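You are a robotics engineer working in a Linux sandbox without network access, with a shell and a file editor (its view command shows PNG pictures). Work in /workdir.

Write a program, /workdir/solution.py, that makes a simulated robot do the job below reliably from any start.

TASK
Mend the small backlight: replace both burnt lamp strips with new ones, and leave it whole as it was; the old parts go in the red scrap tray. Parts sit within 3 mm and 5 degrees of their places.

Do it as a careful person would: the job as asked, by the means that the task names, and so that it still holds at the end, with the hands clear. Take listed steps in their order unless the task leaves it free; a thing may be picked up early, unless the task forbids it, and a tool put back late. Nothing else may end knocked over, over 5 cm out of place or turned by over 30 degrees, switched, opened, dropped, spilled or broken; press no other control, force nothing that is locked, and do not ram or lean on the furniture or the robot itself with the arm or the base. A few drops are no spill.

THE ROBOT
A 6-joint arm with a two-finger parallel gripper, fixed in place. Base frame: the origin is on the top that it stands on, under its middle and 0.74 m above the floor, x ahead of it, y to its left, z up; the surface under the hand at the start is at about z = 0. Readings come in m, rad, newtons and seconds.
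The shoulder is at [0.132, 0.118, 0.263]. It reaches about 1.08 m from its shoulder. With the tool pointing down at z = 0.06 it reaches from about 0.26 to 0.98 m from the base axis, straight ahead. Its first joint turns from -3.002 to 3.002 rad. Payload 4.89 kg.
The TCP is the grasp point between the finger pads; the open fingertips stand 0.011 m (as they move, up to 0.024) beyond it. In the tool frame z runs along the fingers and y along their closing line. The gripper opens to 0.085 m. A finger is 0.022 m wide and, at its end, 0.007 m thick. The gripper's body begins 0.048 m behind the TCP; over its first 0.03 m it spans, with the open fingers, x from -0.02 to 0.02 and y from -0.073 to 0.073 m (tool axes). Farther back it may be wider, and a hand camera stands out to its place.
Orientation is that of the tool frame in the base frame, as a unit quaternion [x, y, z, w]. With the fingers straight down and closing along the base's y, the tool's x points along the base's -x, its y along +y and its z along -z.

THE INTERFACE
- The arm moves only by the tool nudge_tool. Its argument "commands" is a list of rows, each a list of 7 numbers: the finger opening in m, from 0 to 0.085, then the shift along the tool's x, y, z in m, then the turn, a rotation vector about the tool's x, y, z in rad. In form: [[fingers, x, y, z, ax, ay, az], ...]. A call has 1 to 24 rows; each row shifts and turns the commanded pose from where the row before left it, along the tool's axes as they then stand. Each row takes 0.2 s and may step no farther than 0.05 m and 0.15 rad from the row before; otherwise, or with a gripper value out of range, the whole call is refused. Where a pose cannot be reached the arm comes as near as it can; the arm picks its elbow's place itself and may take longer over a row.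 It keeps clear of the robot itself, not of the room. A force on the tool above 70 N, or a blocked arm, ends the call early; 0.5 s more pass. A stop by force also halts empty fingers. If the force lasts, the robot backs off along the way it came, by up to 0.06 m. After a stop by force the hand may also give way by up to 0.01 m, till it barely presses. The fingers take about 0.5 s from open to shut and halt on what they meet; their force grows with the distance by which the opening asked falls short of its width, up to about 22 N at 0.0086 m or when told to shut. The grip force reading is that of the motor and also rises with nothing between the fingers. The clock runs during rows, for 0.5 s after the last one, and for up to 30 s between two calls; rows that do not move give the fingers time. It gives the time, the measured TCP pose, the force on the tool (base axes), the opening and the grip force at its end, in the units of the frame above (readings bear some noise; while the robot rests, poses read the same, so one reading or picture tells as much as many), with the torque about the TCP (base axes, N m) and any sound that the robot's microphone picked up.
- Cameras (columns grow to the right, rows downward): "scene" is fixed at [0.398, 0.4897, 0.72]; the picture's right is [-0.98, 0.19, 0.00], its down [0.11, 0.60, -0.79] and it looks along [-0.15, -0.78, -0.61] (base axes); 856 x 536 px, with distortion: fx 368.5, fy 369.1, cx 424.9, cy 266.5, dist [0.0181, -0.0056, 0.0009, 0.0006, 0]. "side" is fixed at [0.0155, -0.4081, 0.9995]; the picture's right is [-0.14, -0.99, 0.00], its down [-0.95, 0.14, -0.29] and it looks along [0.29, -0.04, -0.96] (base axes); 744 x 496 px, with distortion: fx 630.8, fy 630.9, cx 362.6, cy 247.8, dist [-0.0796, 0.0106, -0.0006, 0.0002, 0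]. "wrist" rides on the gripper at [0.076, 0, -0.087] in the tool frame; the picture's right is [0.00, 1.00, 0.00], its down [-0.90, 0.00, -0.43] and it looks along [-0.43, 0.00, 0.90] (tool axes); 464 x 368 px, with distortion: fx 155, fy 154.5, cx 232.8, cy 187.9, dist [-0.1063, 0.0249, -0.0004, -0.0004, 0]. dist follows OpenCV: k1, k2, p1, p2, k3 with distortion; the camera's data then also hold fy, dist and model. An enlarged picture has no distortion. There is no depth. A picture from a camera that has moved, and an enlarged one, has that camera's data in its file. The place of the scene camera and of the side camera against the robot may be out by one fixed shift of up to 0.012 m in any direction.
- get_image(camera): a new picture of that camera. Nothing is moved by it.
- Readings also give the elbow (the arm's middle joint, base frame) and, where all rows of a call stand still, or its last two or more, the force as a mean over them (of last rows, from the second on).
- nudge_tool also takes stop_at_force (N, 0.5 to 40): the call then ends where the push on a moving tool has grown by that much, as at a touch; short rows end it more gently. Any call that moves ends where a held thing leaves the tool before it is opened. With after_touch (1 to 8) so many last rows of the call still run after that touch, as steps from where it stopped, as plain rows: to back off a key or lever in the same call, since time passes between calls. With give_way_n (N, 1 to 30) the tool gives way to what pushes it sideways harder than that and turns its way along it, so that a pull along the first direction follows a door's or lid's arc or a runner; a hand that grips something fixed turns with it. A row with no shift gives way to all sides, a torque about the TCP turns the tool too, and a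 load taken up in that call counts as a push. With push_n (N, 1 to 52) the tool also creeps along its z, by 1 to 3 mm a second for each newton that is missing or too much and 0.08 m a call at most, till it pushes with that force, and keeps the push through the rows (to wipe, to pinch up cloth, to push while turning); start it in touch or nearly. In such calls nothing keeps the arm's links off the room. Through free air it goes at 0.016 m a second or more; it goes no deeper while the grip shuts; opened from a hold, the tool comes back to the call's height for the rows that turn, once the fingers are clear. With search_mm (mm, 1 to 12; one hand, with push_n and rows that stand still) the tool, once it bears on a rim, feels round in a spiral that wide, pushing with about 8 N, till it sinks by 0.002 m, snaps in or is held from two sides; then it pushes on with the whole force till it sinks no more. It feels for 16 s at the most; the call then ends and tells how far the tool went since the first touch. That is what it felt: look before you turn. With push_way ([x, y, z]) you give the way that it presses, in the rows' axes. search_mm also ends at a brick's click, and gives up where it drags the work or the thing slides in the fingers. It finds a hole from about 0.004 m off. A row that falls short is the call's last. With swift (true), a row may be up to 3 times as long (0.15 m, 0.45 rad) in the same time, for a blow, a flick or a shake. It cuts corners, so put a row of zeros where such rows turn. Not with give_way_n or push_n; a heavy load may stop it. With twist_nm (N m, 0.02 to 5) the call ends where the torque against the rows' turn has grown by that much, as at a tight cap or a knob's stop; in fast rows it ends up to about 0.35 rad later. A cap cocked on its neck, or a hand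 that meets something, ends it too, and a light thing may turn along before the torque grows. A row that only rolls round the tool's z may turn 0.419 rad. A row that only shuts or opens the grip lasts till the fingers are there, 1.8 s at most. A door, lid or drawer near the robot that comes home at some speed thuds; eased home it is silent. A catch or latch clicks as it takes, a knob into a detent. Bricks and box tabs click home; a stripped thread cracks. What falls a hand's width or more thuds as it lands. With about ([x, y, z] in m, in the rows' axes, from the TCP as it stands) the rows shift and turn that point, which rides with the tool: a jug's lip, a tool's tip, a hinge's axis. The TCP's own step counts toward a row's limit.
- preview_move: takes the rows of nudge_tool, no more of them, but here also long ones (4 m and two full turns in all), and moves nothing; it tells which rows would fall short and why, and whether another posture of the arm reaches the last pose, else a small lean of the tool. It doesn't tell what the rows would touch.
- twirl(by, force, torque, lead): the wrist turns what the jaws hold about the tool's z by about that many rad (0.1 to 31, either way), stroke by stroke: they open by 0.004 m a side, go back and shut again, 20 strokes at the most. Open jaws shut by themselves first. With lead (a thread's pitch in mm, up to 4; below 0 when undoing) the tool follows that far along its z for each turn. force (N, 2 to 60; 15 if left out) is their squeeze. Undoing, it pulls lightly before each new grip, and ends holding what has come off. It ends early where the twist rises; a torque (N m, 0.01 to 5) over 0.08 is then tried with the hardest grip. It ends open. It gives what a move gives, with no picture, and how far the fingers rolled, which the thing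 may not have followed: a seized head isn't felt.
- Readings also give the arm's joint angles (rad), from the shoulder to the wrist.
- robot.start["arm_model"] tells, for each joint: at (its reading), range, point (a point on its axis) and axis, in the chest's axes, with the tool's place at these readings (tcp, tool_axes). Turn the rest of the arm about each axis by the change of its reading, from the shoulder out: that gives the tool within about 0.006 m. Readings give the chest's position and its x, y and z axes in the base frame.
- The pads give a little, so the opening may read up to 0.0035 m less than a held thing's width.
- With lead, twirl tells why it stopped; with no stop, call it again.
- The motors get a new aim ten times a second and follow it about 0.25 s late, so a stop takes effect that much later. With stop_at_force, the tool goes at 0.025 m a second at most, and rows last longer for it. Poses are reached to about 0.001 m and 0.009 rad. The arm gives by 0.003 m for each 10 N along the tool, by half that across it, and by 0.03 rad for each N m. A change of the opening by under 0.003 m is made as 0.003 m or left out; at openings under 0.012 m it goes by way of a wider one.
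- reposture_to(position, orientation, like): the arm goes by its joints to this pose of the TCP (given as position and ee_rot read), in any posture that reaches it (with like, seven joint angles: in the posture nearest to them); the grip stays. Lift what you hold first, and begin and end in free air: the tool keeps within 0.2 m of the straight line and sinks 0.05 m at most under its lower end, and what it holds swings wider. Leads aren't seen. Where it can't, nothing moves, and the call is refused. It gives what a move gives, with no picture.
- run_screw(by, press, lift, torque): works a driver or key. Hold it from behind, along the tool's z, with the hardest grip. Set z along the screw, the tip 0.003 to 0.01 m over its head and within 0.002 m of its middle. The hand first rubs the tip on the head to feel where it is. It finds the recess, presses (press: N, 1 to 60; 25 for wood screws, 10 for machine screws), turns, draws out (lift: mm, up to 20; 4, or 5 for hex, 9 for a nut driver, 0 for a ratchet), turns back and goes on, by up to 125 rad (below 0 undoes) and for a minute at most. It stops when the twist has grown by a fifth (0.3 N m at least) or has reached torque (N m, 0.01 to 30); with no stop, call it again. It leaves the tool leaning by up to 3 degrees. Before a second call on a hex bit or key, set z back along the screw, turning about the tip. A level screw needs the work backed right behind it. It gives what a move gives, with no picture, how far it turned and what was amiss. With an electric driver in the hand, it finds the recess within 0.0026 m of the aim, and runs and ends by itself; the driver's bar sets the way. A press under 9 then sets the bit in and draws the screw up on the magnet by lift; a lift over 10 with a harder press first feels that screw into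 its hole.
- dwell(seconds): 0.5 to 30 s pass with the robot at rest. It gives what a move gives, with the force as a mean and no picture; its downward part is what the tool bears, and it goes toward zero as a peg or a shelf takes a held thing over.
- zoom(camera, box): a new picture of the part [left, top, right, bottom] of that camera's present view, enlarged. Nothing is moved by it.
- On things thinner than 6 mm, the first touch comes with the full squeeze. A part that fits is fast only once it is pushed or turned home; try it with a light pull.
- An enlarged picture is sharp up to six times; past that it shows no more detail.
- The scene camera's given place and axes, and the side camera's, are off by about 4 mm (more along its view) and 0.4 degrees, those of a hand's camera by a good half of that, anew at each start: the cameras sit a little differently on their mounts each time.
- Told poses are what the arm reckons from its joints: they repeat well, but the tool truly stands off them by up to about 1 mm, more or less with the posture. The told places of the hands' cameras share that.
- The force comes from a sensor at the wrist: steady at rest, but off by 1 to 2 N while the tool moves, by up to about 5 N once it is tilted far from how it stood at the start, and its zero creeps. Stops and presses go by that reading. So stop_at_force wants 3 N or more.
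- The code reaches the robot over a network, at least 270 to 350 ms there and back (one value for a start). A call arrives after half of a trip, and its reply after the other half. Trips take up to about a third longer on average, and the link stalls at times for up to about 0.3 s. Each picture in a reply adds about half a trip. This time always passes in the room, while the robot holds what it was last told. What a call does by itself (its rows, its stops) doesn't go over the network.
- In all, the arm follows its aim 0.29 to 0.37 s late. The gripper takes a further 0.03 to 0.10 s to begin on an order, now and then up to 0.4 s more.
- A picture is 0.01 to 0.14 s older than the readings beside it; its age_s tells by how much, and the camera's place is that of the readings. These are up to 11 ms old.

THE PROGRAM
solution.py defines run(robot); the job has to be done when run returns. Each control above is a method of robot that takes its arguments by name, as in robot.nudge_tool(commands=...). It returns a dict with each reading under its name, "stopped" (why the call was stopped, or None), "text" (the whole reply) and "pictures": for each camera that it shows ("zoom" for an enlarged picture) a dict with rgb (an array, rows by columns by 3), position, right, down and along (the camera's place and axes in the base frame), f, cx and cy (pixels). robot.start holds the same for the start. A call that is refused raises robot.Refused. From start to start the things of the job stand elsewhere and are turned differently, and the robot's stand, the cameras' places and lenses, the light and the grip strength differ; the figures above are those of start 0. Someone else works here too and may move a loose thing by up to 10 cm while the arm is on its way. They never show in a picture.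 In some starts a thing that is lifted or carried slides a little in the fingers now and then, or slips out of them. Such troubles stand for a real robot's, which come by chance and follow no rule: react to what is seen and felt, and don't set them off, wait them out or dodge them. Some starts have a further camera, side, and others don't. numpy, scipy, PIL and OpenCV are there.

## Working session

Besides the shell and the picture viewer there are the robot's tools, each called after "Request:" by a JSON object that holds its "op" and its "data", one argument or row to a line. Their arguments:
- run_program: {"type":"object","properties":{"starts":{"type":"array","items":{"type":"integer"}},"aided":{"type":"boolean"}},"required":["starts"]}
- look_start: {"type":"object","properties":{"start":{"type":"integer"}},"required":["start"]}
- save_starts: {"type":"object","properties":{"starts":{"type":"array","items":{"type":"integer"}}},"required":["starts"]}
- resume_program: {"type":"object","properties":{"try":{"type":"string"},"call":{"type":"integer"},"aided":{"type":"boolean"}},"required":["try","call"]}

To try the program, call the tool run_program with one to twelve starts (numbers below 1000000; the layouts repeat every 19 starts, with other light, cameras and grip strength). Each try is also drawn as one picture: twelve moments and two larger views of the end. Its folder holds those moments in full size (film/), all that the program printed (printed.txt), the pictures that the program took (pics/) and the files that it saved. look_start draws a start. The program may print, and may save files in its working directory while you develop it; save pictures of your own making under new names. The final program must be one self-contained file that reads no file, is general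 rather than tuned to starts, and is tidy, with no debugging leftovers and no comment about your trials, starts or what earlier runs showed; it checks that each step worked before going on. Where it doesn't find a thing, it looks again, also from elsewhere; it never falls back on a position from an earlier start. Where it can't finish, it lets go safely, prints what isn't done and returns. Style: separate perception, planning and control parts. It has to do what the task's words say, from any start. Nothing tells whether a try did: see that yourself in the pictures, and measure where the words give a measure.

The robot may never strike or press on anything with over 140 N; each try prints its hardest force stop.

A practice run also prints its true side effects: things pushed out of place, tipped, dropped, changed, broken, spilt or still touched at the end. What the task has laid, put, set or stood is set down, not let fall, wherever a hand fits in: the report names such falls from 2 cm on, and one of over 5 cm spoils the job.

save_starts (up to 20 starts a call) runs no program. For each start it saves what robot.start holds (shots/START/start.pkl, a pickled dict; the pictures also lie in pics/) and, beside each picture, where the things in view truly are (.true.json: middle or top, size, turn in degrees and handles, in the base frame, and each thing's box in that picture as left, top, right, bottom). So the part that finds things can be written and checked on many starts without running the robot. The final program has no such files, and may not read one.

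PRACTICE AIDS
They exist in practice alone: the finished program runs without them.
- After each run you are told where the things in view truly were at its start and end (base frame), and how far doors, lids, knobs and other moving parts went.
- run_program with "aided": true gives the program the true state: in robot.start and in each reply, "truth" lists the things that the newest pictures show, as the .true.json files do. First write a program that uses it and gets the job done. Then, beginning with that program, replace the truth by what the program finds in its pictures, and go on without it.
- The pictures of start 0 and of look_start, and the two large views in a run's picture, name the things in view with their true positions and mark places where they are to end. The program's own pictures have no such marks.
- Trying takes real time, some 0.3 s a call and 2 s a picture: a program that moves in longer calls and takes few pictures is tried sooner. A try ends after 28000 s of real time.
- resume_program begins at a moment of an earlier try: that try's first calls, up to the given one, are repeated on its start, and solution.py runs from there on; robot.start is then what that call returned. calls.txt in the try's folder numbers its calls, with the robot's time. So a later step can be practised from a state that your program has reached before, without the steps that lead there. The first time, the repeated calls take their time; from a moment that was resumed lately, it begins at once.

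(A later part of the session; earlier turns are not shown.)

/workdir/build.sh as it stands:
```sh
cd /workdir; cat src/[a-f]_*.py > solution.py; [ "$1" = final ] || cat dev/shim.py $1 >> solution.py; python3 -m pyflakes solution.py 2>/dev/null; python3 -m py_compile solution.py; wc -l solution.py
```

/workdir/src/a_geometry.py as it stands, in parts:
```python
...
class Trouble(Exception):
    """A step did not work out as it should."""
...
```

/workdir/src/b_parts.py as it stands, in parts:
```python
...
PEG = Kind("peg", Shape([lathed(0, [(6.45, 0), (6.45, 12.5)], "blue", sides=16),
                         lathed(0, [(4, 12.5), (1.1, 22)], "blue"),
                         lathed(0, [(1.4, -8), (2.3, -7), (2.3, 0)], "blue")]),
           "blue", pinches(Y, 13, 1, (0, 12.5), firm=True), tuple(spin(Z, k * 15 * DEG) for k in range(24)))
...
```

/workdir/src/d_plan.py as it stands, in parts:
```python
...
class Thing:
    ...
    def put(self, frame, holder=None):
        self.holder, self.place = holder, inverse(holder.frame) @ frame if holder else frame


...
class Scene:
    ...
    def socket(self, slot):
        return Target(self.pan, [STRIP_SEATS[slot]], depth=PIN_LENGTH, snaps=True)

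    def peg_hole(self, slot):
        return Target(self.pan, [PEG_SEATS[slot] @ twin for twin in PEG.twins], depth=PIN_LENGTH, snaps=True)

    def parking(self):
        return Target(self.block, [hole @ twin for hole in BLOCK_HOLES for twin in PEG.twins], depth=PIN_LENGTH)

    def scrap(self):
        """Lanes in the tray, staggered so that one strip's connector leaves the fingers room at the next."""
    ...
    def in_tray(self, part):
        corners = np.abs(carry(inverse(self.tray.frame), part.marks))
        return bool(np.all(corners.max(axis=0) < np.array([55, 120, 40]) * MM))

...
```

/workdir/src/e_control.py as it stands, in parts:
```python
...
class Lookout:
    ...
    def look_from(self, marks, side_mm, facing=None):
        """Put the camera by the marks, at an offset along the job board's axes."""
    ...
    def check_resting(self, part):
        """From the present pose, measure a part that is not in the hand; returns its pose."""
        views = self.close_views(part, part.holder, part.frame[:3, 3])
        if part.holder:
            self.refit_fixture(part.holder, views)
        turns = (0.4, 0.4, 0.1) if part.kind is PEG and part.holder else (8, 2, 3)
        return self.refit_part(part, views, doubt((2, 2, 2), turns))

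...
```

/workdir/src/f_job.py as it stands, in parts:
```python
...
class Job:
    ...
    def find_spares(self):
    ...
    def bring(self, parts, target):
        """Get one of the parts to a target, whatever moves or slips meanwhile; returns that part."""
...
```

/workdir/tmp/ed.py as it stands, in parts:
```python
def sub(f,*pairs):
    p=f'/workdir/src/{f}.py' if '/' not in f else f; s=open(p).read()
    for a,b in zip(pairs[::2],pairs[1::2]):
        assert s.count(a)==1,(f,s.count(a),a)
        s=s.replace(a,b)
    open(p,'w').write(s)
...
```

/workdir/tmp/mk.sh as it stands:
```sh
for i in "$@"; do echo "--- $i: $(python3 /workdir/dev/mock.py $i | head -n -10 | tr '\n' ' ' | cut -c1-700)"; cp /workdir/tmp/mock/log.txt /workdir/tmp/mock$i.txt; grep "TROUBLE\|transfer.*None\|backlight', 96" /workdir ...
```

```bash
cd /workdir && cat src/e_control.py
```

```text
# ======================================================================
# Control
# ======================================================================

MOST_ROWS = 24
HIGH_UP = 0.36
LIKE_ENOUGH = 0.48
VERY_LIKE = 0.75
TOUCH_FORCE = 6
GUIDE_FORCE = 10
PLUG_FORCE = 22
PRESS_FORCE = 32
PULL_FORCE = 38

ON_TABLE = doubt((5, 5, 0.7), (0.1, 0.1, 2))
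ANYHOW = doubt((10, 10, 10), (25, 8, 5))
END_FOR_END = spin(Z, np.pi)
SLIDES = [offset(x, 0, z + 18) @ spin(Y, angle * DEG) @ offset(z=-18)
          for x in (0, -7, 7) for z in (0, 7) for angle in (0, -12, 12, -25, 25)]


class Arm:
    """Moves the tool and keeps the latest readings."""

    def __init__(self, robot):
        self.robot, self.kinematics = robot, Kinematics(robot.start)
        self.opening, self.heard = FULLY_OPEN, ""
        self.read(robot.start)
        self.aim = self.frame

    def read(self, reply):
        self.frame = pose(reply["position"], Rotation.from_quat(reply["ee_rot"]).as_matrix())
        self.joints = np.array(reply["joint angles"])[self.kinematics.used]
        self.width = reply["width"]
        self.heard += str(reply.get("heard", ""))

    def rows(self, start, way):
        return [[float(self.opening), *departure(a, b).tolist()] for a, b in zip([start] + way, way)]

    def can_follow(self, way, beyond):
        chosen = np.unique(np.linspace(0, len(way) - 1, MOST_ROWS - len(beyond)).round().astype(int))
        try:
            reply = self.robot.preview_move(commands=self.rows(self.frame, [*(way[i] for i in chosen), *beyond]))
        except self.robot.Refused:
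            return False
        return "every row is in reach" in reply["text"]

    def follow(self, way, force=None):
        """Go on from the last aim, stopping at a force if one is given; returns why it stopped, or None."""
        options = {"stop_at_force": force} if force else {}
        for first in range(0, len(way), MOST_ROWS):
            part = way[first:first + MOST_ROWS]
            reply = self.robot.nudge_tool(commands=self.rows(self.aim, part), **options)
            self.read(reply)
            self.aim = self.frame if reply["stopped"] else part[-1]
            if reply["stopped"]:
                return reply["stopped"]
        return None

    def move(self, way, force=None):
        """Go through free air and make sure of arriving."""
        self.aim = self.frame
        stopped = self.follow(way, force)
        distance, angle = gap(self.frame, way[-1])
        if stopped or distance > 10 * MM or angle > 3 * DEG:
            raise Trouble(f"the arm did not arrive ({stopped or 'it fell short'})")

    def move_to(self, goal, force=None, step=0.02):
        self.move(straight(self.frame, goal, step) + [goal], force)

    def creep_to(self, goal, force):
        """Go on from the last aim in short rows, so that a touch is gentle."""
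        return self.follow(straight(self.aim, goal, 1.5 * MM) + [goal] * 2, force)

    def ease_off(self):
        """Stop pressing down."""
        self.follow([shifted(self.aim, Z * (self.frame[2, 3] - self.aim[2, 3]))])

    def set_fingers(self, opening):
        self.opening = opening
        self.follow([self.aim])

    def holds(self, grip):
        return self.opening == 0 and -2.2 * MM < self.width - grip.width < 2.2 * MM

    def snapped(self):
        """Whether the last thing heard was a part going home."""
        return self.heard.rfind("snap") > self.heard.rfind("pop")


class Camera:
    """Takes enlarged pictures with the hand's camera."""

    def __init__(self, robot, arm):
        self.robot, self.arm = robot, arm
        self.lens = View(robot.start["pictures"]["wrist"])
        self.mount, self.slip = inverse(arm.frame) @ self.lens.frame, np.zeros(6)

    def fingers(self):
        """The fingers where they are, with a little to spare between them."""
        return finger_shape(max(round(self.arm.width / MM) - 3, 0)).placed(self.arm.frame)

    def zoom(self, marks):
        """A view that takes in the given points, as far as the camera sees them."""
        self.lens.frame = nudged(self.arm.frame @ self.mount, self.slip)
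        pixels = self.lens.project(marks)
        low = np.clip(pixels.min(axis=0) - 5, 0, self.lens.size - 40)
        high = np.clip(pixels.max(axis=0) + 5, low + 30, self.lens.size)
        reply = self.robot.zoom(camera="wrist", box=[int(edge) for edge in (*low, *high)])
        view = View(reply["pictures"]["zoom"])
        view.frame, view.blinds = nudged(view.told, self.slip), Shape(self.fingers())
        return view


class Lookout:
    """Takes the camera to where it can see things, and brings the scene up to date."""

    def __init__(self, camera, planner):
        self.camera, self.planner, self.arm, self.scene = camera, planner, planner.arm, planner.scene

    def look_from(self, marks, side_mm, facing=None):
        """Put the camera by the marks, at an offset along the job board's axes."""
        eye = marks.mean(axis=0) + self.scene.board[:3, :3] @ side_mm * MM
        way = self.planner.viewpoint(marks, eye, self.camera.mount, facing)
        if way is None:
            raise Trouble("there is no way to a viewpoint")
        self.arm.opening = FULLY_OPEN
        self.arm.move(way + way[-1:])

    def overview(self, looks, guess, reach, turn_by):
        """Score and pose of a fixture's rough looks, seen from high up."""
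        marks = carry(guess, looks[0][0].corners)
        self.look_from(marks, (0, -30, 440))
        view = self.camera.zoom(np.vstack([marks + step for step in ring(np.zeros(3), reach)]))
        angles = yaw_of(guess) + np.arange(-turn_by, turn_by + 1) * DEG
        return (*match_looks(looks, view, guess[:3, 3], reach, angles, 3 * MM), view)

    def calibrate(self):
        """Measure the backlight with the hand turned in several ways; returns the likeness."""
        pan, views = self.scene.pan, []
        for yaw, lean, side in ((-80, 0, (-20, -30, 190)), (0, 20, (0, -110, 250)), (80, 0, (20, -30, 190))):
            facing = pan.frame @ spin(X, lean * DEG) @ spin(Z, yaw * DEG) @ frame_from(np.zeros(3), -Y, -Z)
            spots = [(pan.frame @ seat @ offset(25))[:3, 3] for seat in STRIP_SEATS[1:3]]
            self.look_from(np.vstack([ring(spot, 0.03) for spot in spots]), side, facing)
            views += [self.camera.zoom(ring(spot, 0.075)) for spot in spots]
        shape = self.scene.assembly(pan)
        frame, self.camera.slip = calibrate(shape, pan.frame, views)
        pan.put(frame)
        return likeness(shape, frame, views)

    def close_views(self, part, fixture, spot):
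        """A wide and a tight view of a part and of a spot on a fixture."""
        around = ring(spot, 0.125 if fixture is self.scene.tray else 0.065)
        return [self.camera.zoom(np.vstack([part.marks, around])),
                self.camera.zoom(np.vstack([ring(point, 0.022) for point in (part.frame[:3, 3], spot)]))]

    def refit_fixture(self, fixture, views):
        score, frame = best_fit(self.scene.assembly(fixture), [levelled(fixture.frame)], views, ON_TABLE)
        fixture.lost = score < LIKE_ENOUGH
        if fixture.lost:
            raise Trouble(f"the {fixture.kind.name} is not where it was")
        fixture.put(frame)

    def refit_part(self, part, views, prior, others=()):
        """A part's pose in the views; other guesses are tried if it is not clearly where it was expected."""
        shape, views = part.kind.shape, views[-1:] if part.kind is PEG else views
        score, frame = best_fit(shape, [part.frame], views, prior, (5, 4, 3, 2))
        if score < VERY_LIKE and others:
            other_score, other_frame = best_fit(shape, others, views, prior / 10, (5, 4, 3, 2))
            if other_score > score + 0.1:
                score, frame = other_score, other_frame
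        part.lost = score < LIKE_ENOUGH
        if part.lost:
            raise Trouble(f"a {part.kind.name} is not where it was expected")
        hole_at_other_end = part.kind is NEW_STRIP and likeness(shape, frame @ END_FOR_END, views) > score + 0.04
        return frame @ END_FOR_END if hole_at_other_end else frame

    def check_resting(self, part):
        """From the present pose, measure a part that is not in the hand; returns its pose."""
        views = self.close_views(part, part.holder, part.frame[:3, 3])
        if part.holder:
            self.refit_fixture(part.holder, views)
        turns = (0.4, 0.4, 0.1) if part.kind is PEG and part.holder else (8, 2, 3)
        return self.refit_part(part, views, doubt((2, 2, 2), turns))

    def check_held(self, part, fixture, spot):
        """Measure how a part sits in the fingers and where the fixture under it is."""
        views = self.close_views(part, fixture, spot)
        prior = doubt((1, 1.5, 2), (0.3, 1, 0.1) if part.kind is PEG else (1, 3, 1), inverse(part.place))
        slid = [self.arm.frame @ slide @ part.place for slide in SLIDES]
        part.put(self.refit_part(part, views, prior, slid), self.arm)
        for view in views:
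            view.blinds = Shape(self.camera.fingers() + part.kind.shape.placed(part.frame))
        self.refit_fixture(fixture, views)

    def check_seat(self, part, seat):
        """Make sure that a part sits in its holder as it should."""
        found = self.check_resting(part)
        distance, angle = gap(part.holder.frame @ seat, found)
        if distance > 2.5 * MM or angle > 5 * DEG:
            part.put(found)
            raise Trouble(f"a {part.kind.name} does not sit right")

    def find_fixture(self, fixture):
        """Find a fixture again that is no longer where it was."""
        score, frame, _ = self.overview(fixture.kind.looks, levelled(fixture.frame), 0.13, 35)
        if score < 0.5:
            raise Trouble(f"the {fixture.kind.name} cannot be found")
        fixture.put(frame)
        self.look_from(fixture.marks, (0, -40, 250))
        self.refit_fixture(fixture, [self.camera.zoom(fixture.marks)])

    def is_known(self, kind, view, spot):
        for part in self.scene.parts:
            if part.kind is kind and not part.lost:
                seen = pose(view.at_height(carry(part.frame, (0, 0, 5 * MM)), spot[2, 3]), part.frame[:3, :3])
                if gap(seen, spot)[0] < 10 * MM if kind is PEG else same_bar(spot, seen):
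                    return True
        return False

    def search(self, kind, centre, reach):
        """Yields the poses of parts of a kind round a point that the scene does not have."""
        centre = np.r_[centre[:2], 20 * MM]
        for side in ((80, -20), (-80, -20), (0, -100), (0, 40)):
            try:
                self.look_from(ring(centre, 0.6 * reach), (*side, 270))
            except Trouble:
                continue
            wide, hopes = self.camera.zoom(ring(centre, reach)), []
            for spot in [spot for spot in sightings(kind, wide, centre, reach) if not self.is_known(kind, wide, spot)][:4]:
                close = self.camera.zoom(carry(spot, kind.shape.corners * 1.15))
                score, frame = best_fit(kind.shape, attitudes(kind, close, spot), [close], ANYHOW)
                if score > 0.8 * LIKE_ENOUGH:
                    hopes.append((score, frame, close))
            for _, frame, close in sorted(hopes, key=lambda hope: -hope[0]):
                spot = frame_from(carry(frame, (0, 0, 7 * MM * (kind is PEG))), heading(yaw_of(frame)), Z)
                if not self.is_known(kind, close, spot):
                    score, frame = self.second_look(kind, frame, spot, close)
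                    if score > 1.15 * LIKE_ENOUGH:
                        yield frame

    def second_look(self, kind, frame, spot, first):
        """Likeness and pose of a part from a first view and one from either side of it."""
        across = self.scene.board[:3, :3].T @ spot[:3, 1]
        marks, views = carry(frame, kind.shape.corners * 1.15), [first]
        for side in (across, -across):
            for aside, height in ((95, 180), (45, 220)):
                try:
                    self.look_from(marks, aside * side + height * Z)
                except Trouble:
                    continue
                views.append(self.camera.zoom(marks))
                break
        return best_fit(kind.shape, [frame] + attitudes(kind, first, spot), views, ANYHOW)

    def find_part(self, part):
        """Find a part again that has been moved or has slipped."""
        for reach in (0.17, 0.3):
            for frame in self.search(part.kind, part.frame[:3, 3], reach):
                part.put(frame)
                part.lost = False
                return
        raise Trouble(f"a {part.kind.name} cannot be found")


class Handler:
    """Takes parts and leaves them at their targets."""

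    def __init__(self, lookout):
        self.lookout, self.planner, self.arm, self.scene = lookout, lookout.planner, lookout.arm, lookout.scene
        self.part, self.grip = None, None

    def rise(self, load=None, force=None):
        """Draw the hand up to where it is free to travel."""
        body = hand_points(self.grip.width if load else self.arm.opening, load)
        direction = Z if load else way_out(self.arm.frame)
        terrain = self.scene.terrain(without=load)
        self.arm.move_to(self.planner.hover(self.arm.frame, body, terrain, direction), force, step=0.01)

    def take(self, part, grip, tool):
        arm, terrain = self.arm, self.scene.terrain()
        way = self.planner.way_down(tool, hand_points(max(grip.opening, arm.width)), terrain, way_out(tool))
        if way is None:
            raise Trouble(f"there is no way to a {part.kind.name}")
        arm.opening = grip.opening
        arm.move(way + way[-1:])
        expected, found = part.frame, self.lookout.check_resting(part)
        part.put(found, part.holder)
        distance, angle = gap(expected, found)
        if distance > 6 * MM or angle > 8 * DEG:
            raise Trouble(f"a {part.kind.name} has been moved")
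        tool = found @ inverse(expected) @ tool
        part.lost = True
        arm.move_to(shifted(tool, 10 * MM * way_out(tool)), TOUCH_FORCE)
        arm.move_to(tool, TOUCH_FORCE, step=3 * MM)
        arm.set_fingers(0)
        if not arm.holds(grip):
            raise Trouble(f"the fingers missed a {part.kind.name}")
        along_pads = departure(arm.frame, tool)[:3] * [1, 0, 1]
        part.holder, part.place = arm, shifted(inverse(tool) @ found, along_pads)
        self.part, self.grip, part.lost = part, grip, False
        self.rise(part, PULL_FORCE)
        self.check_hold()

    def check_hold(self):
        if not self.arm.holds(self.grip):
            raise Trouble(f"a {self.part.kind.name} has slipped from the fingers")

    def line_up(self, target):
        """Bring the held part over a place of the target; returns the place and the tool's pose there."""
        for _ in range(4):
            plan = first_of(self.planner.placement(self.part, self.grip, target, gap_needed, margin)
                            for gap_needed, margin in ((0, 8 * MM), (0, 0), (-3 * MM, 0)))
            if plan is None:
                break
            place, way = plan
            planned = target.fixture.frame @ place @ inverse(self.part.place)
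            self.arm.move(way + way[-1:])
            self.check_hold()
            self.lookout.check_held(self.part, target.fixture, (target.fixture.frame @ place)[:3, 3])
            tool = target.fixture.frame @ place @ inverse(self.part.place)
            distance, angle = gap(planned, tool)
            fits = self.planner.hand_fits(tool, self.grip, self.scene.terrain(without=self.part), 0.0)
            if distance < (5 * MM if fits else 2 * MM) and angle < 4 * DEG:
                return place, tool
        raise Trouble(f"a {self.part.kind.name} cannot be brought to the {target.fixture.kind.name} as it is held")

    def lower(self, target, tool):
        """Lower the held part into its place, gently enough not to shift it in the fingers; tells if it got there."""
        arm = self.arm
        for height in (5 * MM, 2 * MM) if target.depth else (4 * MM,):
            arm.move_to(shifted(tool, Z * (target.depth + height)), TOUCH_FORCE)
        arm.heard = ""
        arm.creep_to(shifted(tool, -1.5 * MM * Z), GUIDE_FORCE if target.depth else TOUCH_FORCE)
        self.check_hold()
        arrived = arm.frame[2, 3] - tool[2, 3] < 4 * MM
        if arrived and target.snaps and not arm.snapped():
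            arm.creep_to(shifted(tool, -8 * MM * Z), PLUG_FORCE)
        arm.ease_off()
        return arrived

    def press_home(self, part):
        """Press on a part from above with the shut fingertips."""
        arm = self.arm
        arm.set_fingers(0)
        corners = carry(arm.frame, finger_shape(0).corners)
        tip = corners[corners[:, 2] < corners[:, 2].min() + 1.5 * MM].mean(axis=0)
        touch = shifted(arm.frame, carry(part.frame, part.kind.shape.corners[:, 2].max() * Z) - tip)
        arm.move_to(shifted(touch, 4 * MM * Z), TOUCH_FORCE)
        arm.creep_to(shifted(touch, -12 * MM * Z), PRESS_FORCE)
        arm.ease_off()
        self.rise()
        arm.set_fingers(self.grip.opening)

    def leave(self, target):
        """Put the held part at a target, let go and see that it stays there."""
        part = self.part
        for x, y in ((0, 0), (0, 0), (1, 0), (-1, 0), (0, 1), (0, -1)):
            place, tool = self.line_up(target)
            if self.lower(target, shifted(tool, np.array([x, y, 0]) * MM)):
                break
            self.rise(part, PULL_FORCE)
        else:
            raise Trouble(f"a {part.kind.name} does not go into the {target.fixture.kind.name}")
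        self.release()
        part.put(target.fixture.frame @ place, target.fixture if target.depth else None)
        self.rise()
        if not target.depth:
            part.put(self.lookout.check_resting(part))
            return
        self.lookout.check_seat(part, place)
        if target.snaps and not self.arm.snapped():
            self.press_home(part)
            self.lookout.check_seat(part, place)
            if not self.arm.snapped():
                raise Trouble(f"a {part.kind.name} does not snap in")

    def release(self):
        self.arm.set_fingers(max(self.arm.width + 8 * MM, self.grip.opening))
        self.part.put(self.part.frame)
        self.part = None

    def set_aside(self):
        """Set the held part down in a safe place, or else gently where the hand is."""
        part = self.part
        for target in self.scene.stops(part.kind):
            try:
                return self.leave(target)
            except Trouble:
                if not (self.part and self.arm.holds(self.grip)):
                    return None
        terrain = self.scene.terrain(without=part)
        drop = terrain.clearance(carry(self.arm.frame, hand_points(self.grip.width, part)))
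        self.arm.creep_to(shifted(self.arm.frame, -Z * drop), TOUCH_FORCE)
        return None

    def get_clear(self):
        """After trouble: end with empty fingers, clear of everything."""
        if self.part and self.arm.holds(self.grip):
            self.set_aside()
        if self.part:
            self.part.lost = True
            self.release()
        elif self.arm.opening == 0:
            self.arm.set_fingers(min(max(self.arm.width + 8 * MM, 22 * MM), FULLY_OPEN))
        self.rise()
```

```bash
cd /workdir && cat src/f_job.py
```

```text
# ======================================================================
# The job
# ======================================================================

TRIES = 10


class Job:
    """The repair from the first look to the last."""

    def __init__(self, robot):
        self.robot, self.arm = robot, Arm(robot)
        self.camera = Camera(robot, self.arm)
        self.scene = self.planner = self.lookout = self.handler = None
        self.to_do = ["find the backlight"]

    def adopt(self, board):
        self.scene = Scene(levelled(board))
        self.planner = Planner(self.scene, self.arm)
        self.lookout = Lookout(self.camera, self.planner)
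        self.handler = Handler(self.lookout)

    def board_guesses(self):
        """Yields likely poses of the job board: from the first pictures, then with the arm elsewhere."""
        arm, pictures = self.arm, self.robot.start["pictures"]
        if arm.frame[2, 3] < HIGH_UP:
            arm.move_to(shifted(arm.frame, Z * (HIGH_UP - arm.frame[2, 3])))
        for bearing in (-60, -20, 20, None):
            matches = [match_looks(BOARD_LOOKS, View(picture), np.array([0.25, 0]), 0.7, np.arange(0, 360, 4) * DEG, 8 * MM)
                       for picture in pictures.values()]
            yield from (frame for score, frame in sorted(matches, key=lambda match: -match[0]) if score > 0.55)
            if bearing is not None:
                outward = heading(bearing * DEG)
                goal = frame_from(arm.kinematics.pivot + 0.38 * outward + 0.45 * Z, -outward, -Z)
                arm.move(sweep(arm.frame, goal, arm.kinematics.pivot, 0))
                pictures = {name: self.robot.get_image(camera=name)["pictures"][name] for name in pictures}

    def survey(self):
        """Find the backlight and tell its burnt strips from the good ones; returns the strips and pegs."""
        for guess in self.board_guesses():
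            try:
                self.adopt(guess)
                score, board, view = self.lookout.overview(BOARD_LOOKS, guess, 0.05, 6)
                if score < 0.6:
                    continue
                self.adopt(board)
                scorches = [scorch(board @ seat, view) for seat in STRIP_SEATS]
                kinds = [BURNT_STRIP if rank >= 2 else NEW_STRIP for rank in np.argsort(np.argsort(scorches))]
                strips = [self.scene.add(kind, seat, self.scene.pan) for kind, seat in zip(kinds, STRIP_SEATS)]
                pegs = [self.scene.add(PEG, seat, self.scene.pan) for seat in PEG_SEATS]
                if np.diff(sorted(scorches))[1] > 0.2 and self.lookout.calibrate() > 0.65:
                    self.scene.settle()
                    return strips, pegs
            except Trouble:
                continue
        raise Trouble("the backlight with its two burnt strips cannot be found")

    def find_spares(self):
        spares, centre = [], (self.scene.board @ SPARES_PLACE)[:3, 3]
        for reach in (0.2, 0.33):
            for frame in self.lookout.search(NEW_STRIP, centre, reach):
                spares.append(self.scene.add(NEW_STRIP, frame))
                if len(spares) == 2:
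                    return spares
        raise Trouble("two new strips cannot be found")

    def find_lost_things(self):
        for fixture in (self.scene.pan, self.scene.tray, self.scene.block):
            if fixture.lost:
                self.lookout.find_fixture(fixture)
        for part in self.scene.parts:
            if part.lost:
                self.lookout.find_part(part)

    def next_move(self, parts, target):
        """One of the parts, where to take it next, and how; a part that lies badly goes by way of a stop."""
        stops = [target] + self.scene.stops(parts[0].kind)
        for gap_needed, stop, part in itertools.product((PAD_GAP, -PAD_GAP), stops, parts):
            plan = first_of(self.planner.transfer(part, stop, gap_needed, margin) for margin in (15 * MM, 2 * MM))
            if plan:
                return part, stop, plan
        parts[0].lost = True
        raise Trouble(f"there is no way to take a {parts[0].kind.name}")

    def bring(self, parts, target):
        """Get one of the parts to a target, whatever moves or slips meanwhile; returns that part."""
        trouble = Trouble("a part could not be turned the right way up")
        for _ in range(TRIES):
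            self.find_lost_things()
            if target.fixture is self.scene.tray and self.scene.in_tray(parts[0]):
                return parts[0]
            try:
                part, stop, plan = self.next_move(parts, target)
                self.handler.take(part, *plan)
                self.handler.leave(stop)
                if stop is target:
                    return part
                parts = [part]
            except Trouble as latest:
                trouble = latest
                self.handler.get_clear()
        raise trouble

    def mend(self):
        strips, pegs = self.survey()
        scene, slots = self.scene, [slot for slot, strip in enumerate(strips) if strip.kind is BURNT_STRIP]
        self.to_do = [f"{step} of strip {slot + 1}" for slot in slots for step in
                      ("take out the peg", "scrap the burnt one", "plug in the new one", "put back the peg")]
        spares = self.find_spares()
        for slot in slots:
            for parts, target in (([pegs[slot]], scene.parking()), ([strips[slot]], scene.scrap()),
                                  (spares, scene.socket(slot)), ([pegs[slot]], scene.peg_hole(slot))):
                parts.remove(self.bring(parts, target))
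                self.to_do.pop(0)

    def withdraw(self):
        if self.handler:
            self.handler.get_clear()
        self.arm.opening = FULLY_OPEN
        self.arm.move_to(shifted(self.arm.frame, Z * max(0.2 - self.arm.frame[2, 3], 0)))


def run(robot):
    job = Job(robot)
    for stage in (job.mend, job.withdraw):
        try:
            stage()
        except (Trouble, robot.Refused) as trouble:
            print(f"Stopped: {trouble}.")
    print("Not done: " + "; ".join(job.to_do) + "." if job.to_do else "The backlight is mended.")
```

```bash
cd /workdir && sh build.sh && cat dev/shim.py && wc -l dev/mock.py && time sh tmp/mk.sh 1 3 6 11
```

```text
1715 solution.py


# ---------------- development shim ----------------
import pickle, time as _time, traceback as _tb
np.set_printoptions(precision=1, suppress=True, linewidth=220)
_out = open('log.txt', 'w', buffering=1); _S = dict(clock=0, n=0, views=0, fits=[], job=None, truth=[], prev=0, t0=_time.time())
def _log(*a): print(f"{_S['clock']:6.1f} #{_S['n']:<3d}", *a, file=_out)
def _fr(F):
    j = _S['job']; B = inverse(j.scene.board) @ F if j and j.scene else F
    return f"[{B[0,3]*1e3:.1f} {B[1,3]*1e3:.1f} {B[2,3]*1e3:.1f} | yaw {yaw_of(B)/DEG:.1f} pitch {-np.arcsin(B[2,0])/DEG:.1f} roll {np.arctan2(B[2,1],B[2,2])/DEG:.1f}]"
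class _Robot:
    def __init__(s, r): s.r = r; s.start = r.start; s.Refused = r.Refused
    def __getattr__(s, name):
        def call(**kw):
            _S['n'] += 1
            try: r = getattr(s.r, name)(**kw)
            except s.r.Refused as e: _log('REFUSED', name, str(e)[:200]); raise
            _S['clock'] = r.get('clock', _S['clock'])
            if r.get('truth'): _S['truth'] = r['truth']
            if name == 'preview_move':
                if 'every row is in reach' not in r['text']: _log('  preview:', r['text'][:160].replace('\n', ' '))
            elif name == 'nudge_tool':
                T = pose(r['position'], Rotation.from_quat(r['ee_rot']).as_matrix())
                ex = [k[:40] for k in r if 'reach' in k]
                _log(f"  mv{len(kw['commands'])} g{kw['commands'][0][0]*1e3:.0f} f{kw.get('stop_at_force','-')}", _fr(T @ spin(X, np.pi)), 'F', np.array(r.get('mean force', r['contact_force'])), f"w{r['width']*1e3:.1f}/{r.get('gripper_force',0):.0f}", r.get('heard', ''), (r['stopped'] or '')[:70], *ex)
            return r
        return call
_vi = View.__init__
def _view_init(s, p):
    _vi(s, p); s.pic = dict(p); s.pic['rgb'] = cv2.imencode('.png', p['rgb'])[1]; s.pic = {k: v for k, v in s.pic.items()}
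View.__init__ = _view_init
def _solids(sh): return None if sh is None else [(s.corners, s.colour, s.spacing) for s in sh.solids]
def _record(tag, shape, guesses, views, prior, score, frame, reaches=None):
    k = len(_S['fits']); _S['fits'].append(tag)
    name = next((x.name for x in (NEW_STRIP, BURNT_STRIP, PEG) if x.shape is shape), f'fixture{len(shape.solids)}')
    pickle.dump(dict(name=name, shape=_solids(shape), guesses=guesses, prior=prior, score=score, frame=frame, reaches=reaches,
                     views=[(v.pic, v.frame, _solids(v.blinds)) for v in views], truth=_S['truth']), open(f'fit{k:03d}.pkl', 'wb'))
    d = departure(guesses[0], frame); t = ''
    c = carry(frame, (0, 0, 7 * MM if name == 'peg' else 2 * MM))
    near = [np.array(x['centre']) - c for x in _S['truth'] if 'centre' in x and x['name'].split()[-1] == name.split()[-1]]
    if near: t = f"truth-est {min(near, key=np.linalg.norm)*1e3}"
    _log(f' fit{k:03d} {tag} {name} n{len(guesses)} like {score:.2f}', _fr(frame), 'moved', d[:3] * 1e3, d[3:] / DEG, t)
_bf = best_fit
def best_fit(shape, guesses, views, prior, *a):
    score, frame = _bf(shape, guesses, views, prior, *a); _record('', shape, guesses, views, prior, score, frame, a); return score, frame
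_cal = calibrate
def calibrate(shape, guess, views):
    frame, slip = _cal(shape, guess, views); _log('slip', slip[:3] * 1e3, slip[3:] * 1e3, 'pan', frame[:3, 3] * 1e3, yaw_of(frame) / DEG)
    _record('cal', shape, [guess], views, None, likeness(shape, frame, views), frame); return frame, slip
def _trace(owner, name, show=lambda a, r: ''):
    f = getattr(owner, name) if owner else globals()[name]
    def g(*a, **k):
        t = _time.process_time()
        try: r = f(*a, **k)
        except Trouble as e: _log(f'{name} TROUBLE', e); raise
        _log(name, show(a, r), f'cpu{_time.process_time()-t:.1f}'); return r
    setattr(owner, name, g) if owner else globals().__setitem__(name, g)
_trace(None, 'match_looks', lambda a, r: (round(float(r[0]), 2), None if r[1] is None else (r[1][:2, 3] * 1e3, round(yaw_of(r[1]) / DEG))))
_trace(None, 'sightings', lambda a, r: [_fr(x).split(' pitch')[0] for x in r[:6]])
_trace(Planner, 'transfer', lambda a, r: (a[1].kind.name, a[2].fixture.kind.name, len(a[2].places), r and (round(r[0].cost, 2), r[0].width, _fr(r[1] @ spin(X, np.pi)))))
_trace(Planner, 'placement', lambda a, r: r and _fr(a[3].fixture.frame @ r[0]))
_trace(Handler, 'take'); _trace(Handler, 'leave'); _trace(Handler, 'lower', lambda a, r: (r, _fr(a[2] @ spin(X, np.pi)))); _trace(Handler, 'get_clear'); _trace(Handler, 'press_home')
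_trace(Lookout, 'find_part'); _trace(Lookout, 'find_fixture'); _trace(Lookout, 'look_from')
_trace(Job, 'bring', lambda a, r: f'DONE {r.kind.name} -> {a[2].fixture.kind.name} real {_time.time()-_S["t0"]:.0f}')
_sc = scorch
def scorch(seat, view):
    r = _sc(seat, view); _log(f'scorch {r:.2f}'); return r
_ji = Job.__init__
def _job_init(s, robot): _ji(s, robot); _S['job'] = s
Job.__init__ = _job_init
_run = run
def run(robot):
    try: _run(_Robot(robot))
    except Exception: _log(_tb.format_exc()); print('CRASH', _tb.format_exc()[-600:])
    _log('END real', round(_time.time() - _S['t0']))
56 dev/mock.py
--- 1: The backlight is mended. 
 211.6 #184 transfer ('new strip', 'backlight', 1, None) cpu0.0
 211.6 #184 transfer ('new strip', 'backlight', 1, None) cpu0.0
 211.6 #186 transfer ('new strip', 'backlight', 96, ((1.05), 0.0032, '[-388.2 102.7 40.5 | yaw -166.0 pitch -30.0 roll -0.1]')) cpu0.2
 241.2 #206 leave TROUBLE a new strip is not where it was expected
 256.9 #220 transfer ('new strip', 'backlight', 1, None) cpu0.0
 256.9 #220 transfer ('new strip', 'backlight', 1, None) cpu0.0
 256.9 #222 transfer ('new strip', 'backlight', 96, ((0.48), 0.022, '[112.1 -0.3 40.0 | yaw 180.0 pitch 0.6 roll 0.0]')) cpu0.7
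 284.5 #245 transfer ('new strip', 'backlight', 1, None) cpu0.0
 284.5 #245 transfer ('new strip', 'backlight', 1, None) cpu0.0
 284.5 #247 transfer ('new strip', 'backlight', 96, ((0.41), 0.022, '[20.0 0.0 41.5 | yaw 180.0 pitch -42.1 roll 0.0]')) cpu0.1
--- 3: The backlight is mended. 
--- 6: The backlight is mended. 
 89.5 #78 transfer ('new strip', 'backlight', 1, None) cpu0.0
 89.5 #78 transfer ('new strip', 'backlight', 1, None) cpu0.0
 207.2 #172 transfer ('new strip', 'backlight', 1, None) cpu0.0
 207.2 #172 transfer ('new strip', 'backlight', 1, None) cpu0.0
 207.2 #172 transfer ('new strip', 'backlight', 96, None) cpu0.1
 207.2 #172 transfer ('new strip', 'backlight', 96, None) cpu0.1
 207.2 #172 transfer ('new strip', 'backlight', 1, None) cpu0.0
 207.2 #172 transfer ('new strip', 'backlight', 1, None) cpu0.0
 207.2 #172 transfer ('new strip', 'backlight', 96, None) cpu0.1
 207.2 #172 transfer ('new strip', 'backlight', 96, None) cpu0.1
 223.1 #186 transfer ('new strip', 'backlight', 1, None) cpu0.0
 223.1 #186 transfer ('new strip', 'backlight', 1, None) cpu0.0
--- 11: The backlight is mended. 
 88.3 #78 transfer ('new strip', 'backlight', 1, None) cpu0.0
 88.3 #78 transfer ('new strip', 'backlight', 1, None) cpu0.0
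 88.3 #78 transfer ('new strip', 'backlight', 1, None) cpu0.1
 88.3 #78 transfer ('new strip', 'backlight', 1, None) cpu0.1
 88.3 #80 transfer ('new strip', 'backlight', 96, ((1.05), 0.0032, '[-313.9 37.2 49.9 | yaw -170.1 pitch 9.5 roll -0.1]')) cpu0.2
 115.3 #100 leave TROUBLE a new strip is not where it was expected
 131.0 #114 transfer ('new strip', 'backlight', 1, None) cpu0.0
 131.0 #114 transfer ('new strip', 'backlight', 1, None) cpu0.0
 230.9 #201 transfer ('new strip', 'backlight', 1, None) cpu0.0
 230.9 #201 transfer ('new strip', 'backlight', 1, None) cpu0.0
 230.9 #203 transfer ('new strip', 'backlight', 96, ((1.3), 0.022, '[-81.7 0.2 43.7 | yaw 0.0 pitch 14.5 roll 0.0]')) cpu0.5
real	2m16.954s
user	2m16.982s
sys	0m1.016s
```

```bash
cd /workdir && cat tmp/ed.py && python3 - <<'EOF'
import sys; sys.path.insert(0,'tmp')
from ed import *
sub('e_control', '''        if not target.depth:
            part.put(self.lookout.check_resting(part))
            return
''', '''        if not target.depth:
            part.put(self.lookout.check_resting(part), None if part.kind is PEG else target.fixture)
            return
''')
sub('e_control', '''    def find_fixture(self, fixture):
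''', '''    def revisit(self, part):
        """Go and see whether a part is still where it was left; what is not there is marked as lost."""
        try:
            self.look_from(part.marks, (0, -40, 190))
            part.put(self.check_resting(part), part.holder)
        except Trouble:
            return False
        return True

    def find_fixture(self, fixture):
''')
sub('f_job', '''        spares = self.find_spares()
        for slot in slots:
            for parts, target in (([pegs[slot]], scene.parking()), ([strips[slot]], scene.scrap()),
                                  (spares, scene.socket(slot)), ([pegs[slot]], scene.peg_hole(slot))):
                parts.remove(self.bring(parts, target))
                self.to_do.pop(0)
''', '''        self.to_do.append("make sure that the burnt strips have stayed in the tray")
        spares = self.find_spares()
        for slot in slots:
            for parts, target in (([pegs[slot]], scene.parking()), ([strips[slot]], scene.scrap()),
                                  (spares, scene.socket(slot)), ([pegs[slot]], scene.peg_hole(slot))):
                parts.remove(self.bring(parts, target))
                self.to_do.pop(0)
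        for slot in slots:
            self.keep_scrapped(strips[slot])
        self.to_do.pop(0)
''')
sub('f_job', '''    def mend(self):
''', '''    def keep_scrapped(self, strip):
        """Look at a scrapped strip once more, and put it back if it is no longer in the tray."""
        for _ in range(3):
            if self.lookout.revisit(strip) and self.scene.in_tray(strip):
                return
            self.bring([strip], self.scene.scrap())
        raise Trouble("a burnt strip is not seen in the tray")

    def mend(self):
''')
EOF
sh build.sh && sh tmp/mk.sh 3 4 && tail -12 tmp/mock4.txt | cut -c1-170
```

```text
def sub(f,*pairs):
    p=f'/workdir/src/{f}.py' if '/' not in f else f; s=open(p).read()
    for a,b in zip(pairs[::2],pairs[1::2]):
        assert s.count(a)==1,(f,s.count(a),a)
        s=s.replace(a,b)
    open(p,'w').write(s)
def between(f,a,b,new):
    p=f'/workdir/src/{f}.py'; s=open(p).read(); assert s.count(a)==1,(a,s.count(a)); i=s.index(a); j=len(s) if b is None else s.index(b,i+1)
    open(p,'w').write(s[:i]+new+s[j:])
1736 solution.py
--- 3: The backlight is mended. 
--- 4: The backlight is mended. 
 274.2 #219   mv10 g85 f- [232.8 20.8 125.6 | yaw -45.2 pitch 0.0 roll -0.0] F [0 0 0] w85.0/0  
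 274.2 #219 look_from  cpu0.1
 275.2 #221  fit053  fixture29 n1 like 0.90 [305.0 -0.2 0.4 | yaw -0.0 pitch 0.1 roll -0.1] moved [-0.2  0.9  0.4] [-0.1  0.1 -0. ] 
 275.2 #221  fit054  burnt strip n1 like 0.86 [287.0 13.1 21.6 | yaw -90.0 pitch 0.2 roll 0.1] moved [-0.3  0.  -0.1] [ 0.2  0.2 -0. ] 
 276.9 #223   mv4 g85 f- [259.6 31.4 126.2 | yaw -45.2 pitch 0.0 roll -0.0] F [0 0 0] w85.0/0  
 276.9 #223 look_from  cpu0.1
 277.9 #225  fit055  fixture29 n1 like 0.92 [305.1 -0.9 -0.0 | yaw -0.0 pitch 0.0 roll 0.0] moved [ 0.1 -0.7 -0. ] [0. 0. 0.] 
 277.9 #225  fit056  burnt strip n1 like 0.97 [315.2 11.9 22.3 | yaw 90.0 pitch 0.0 roll -56.0] moved [-0.1 -0.1  0. ] [-0.3  0.   0.2] 
 279.4 #226   mv3 g85 f- [259.6 31.4 146.2 | yaw -45.2 pitch 0.0 roll -0.0] F [0 0 0] w85.0/0  
 279.4 #226 get_clear  cpu0.0
 281.1 #227   mv4 g85 f- [259.6 31.4 200.0 | yaw -45.2 pitch 0.0 roll -0.0] F [0 0 0] w85.0/0  
 281.1 #227 END real 22
```

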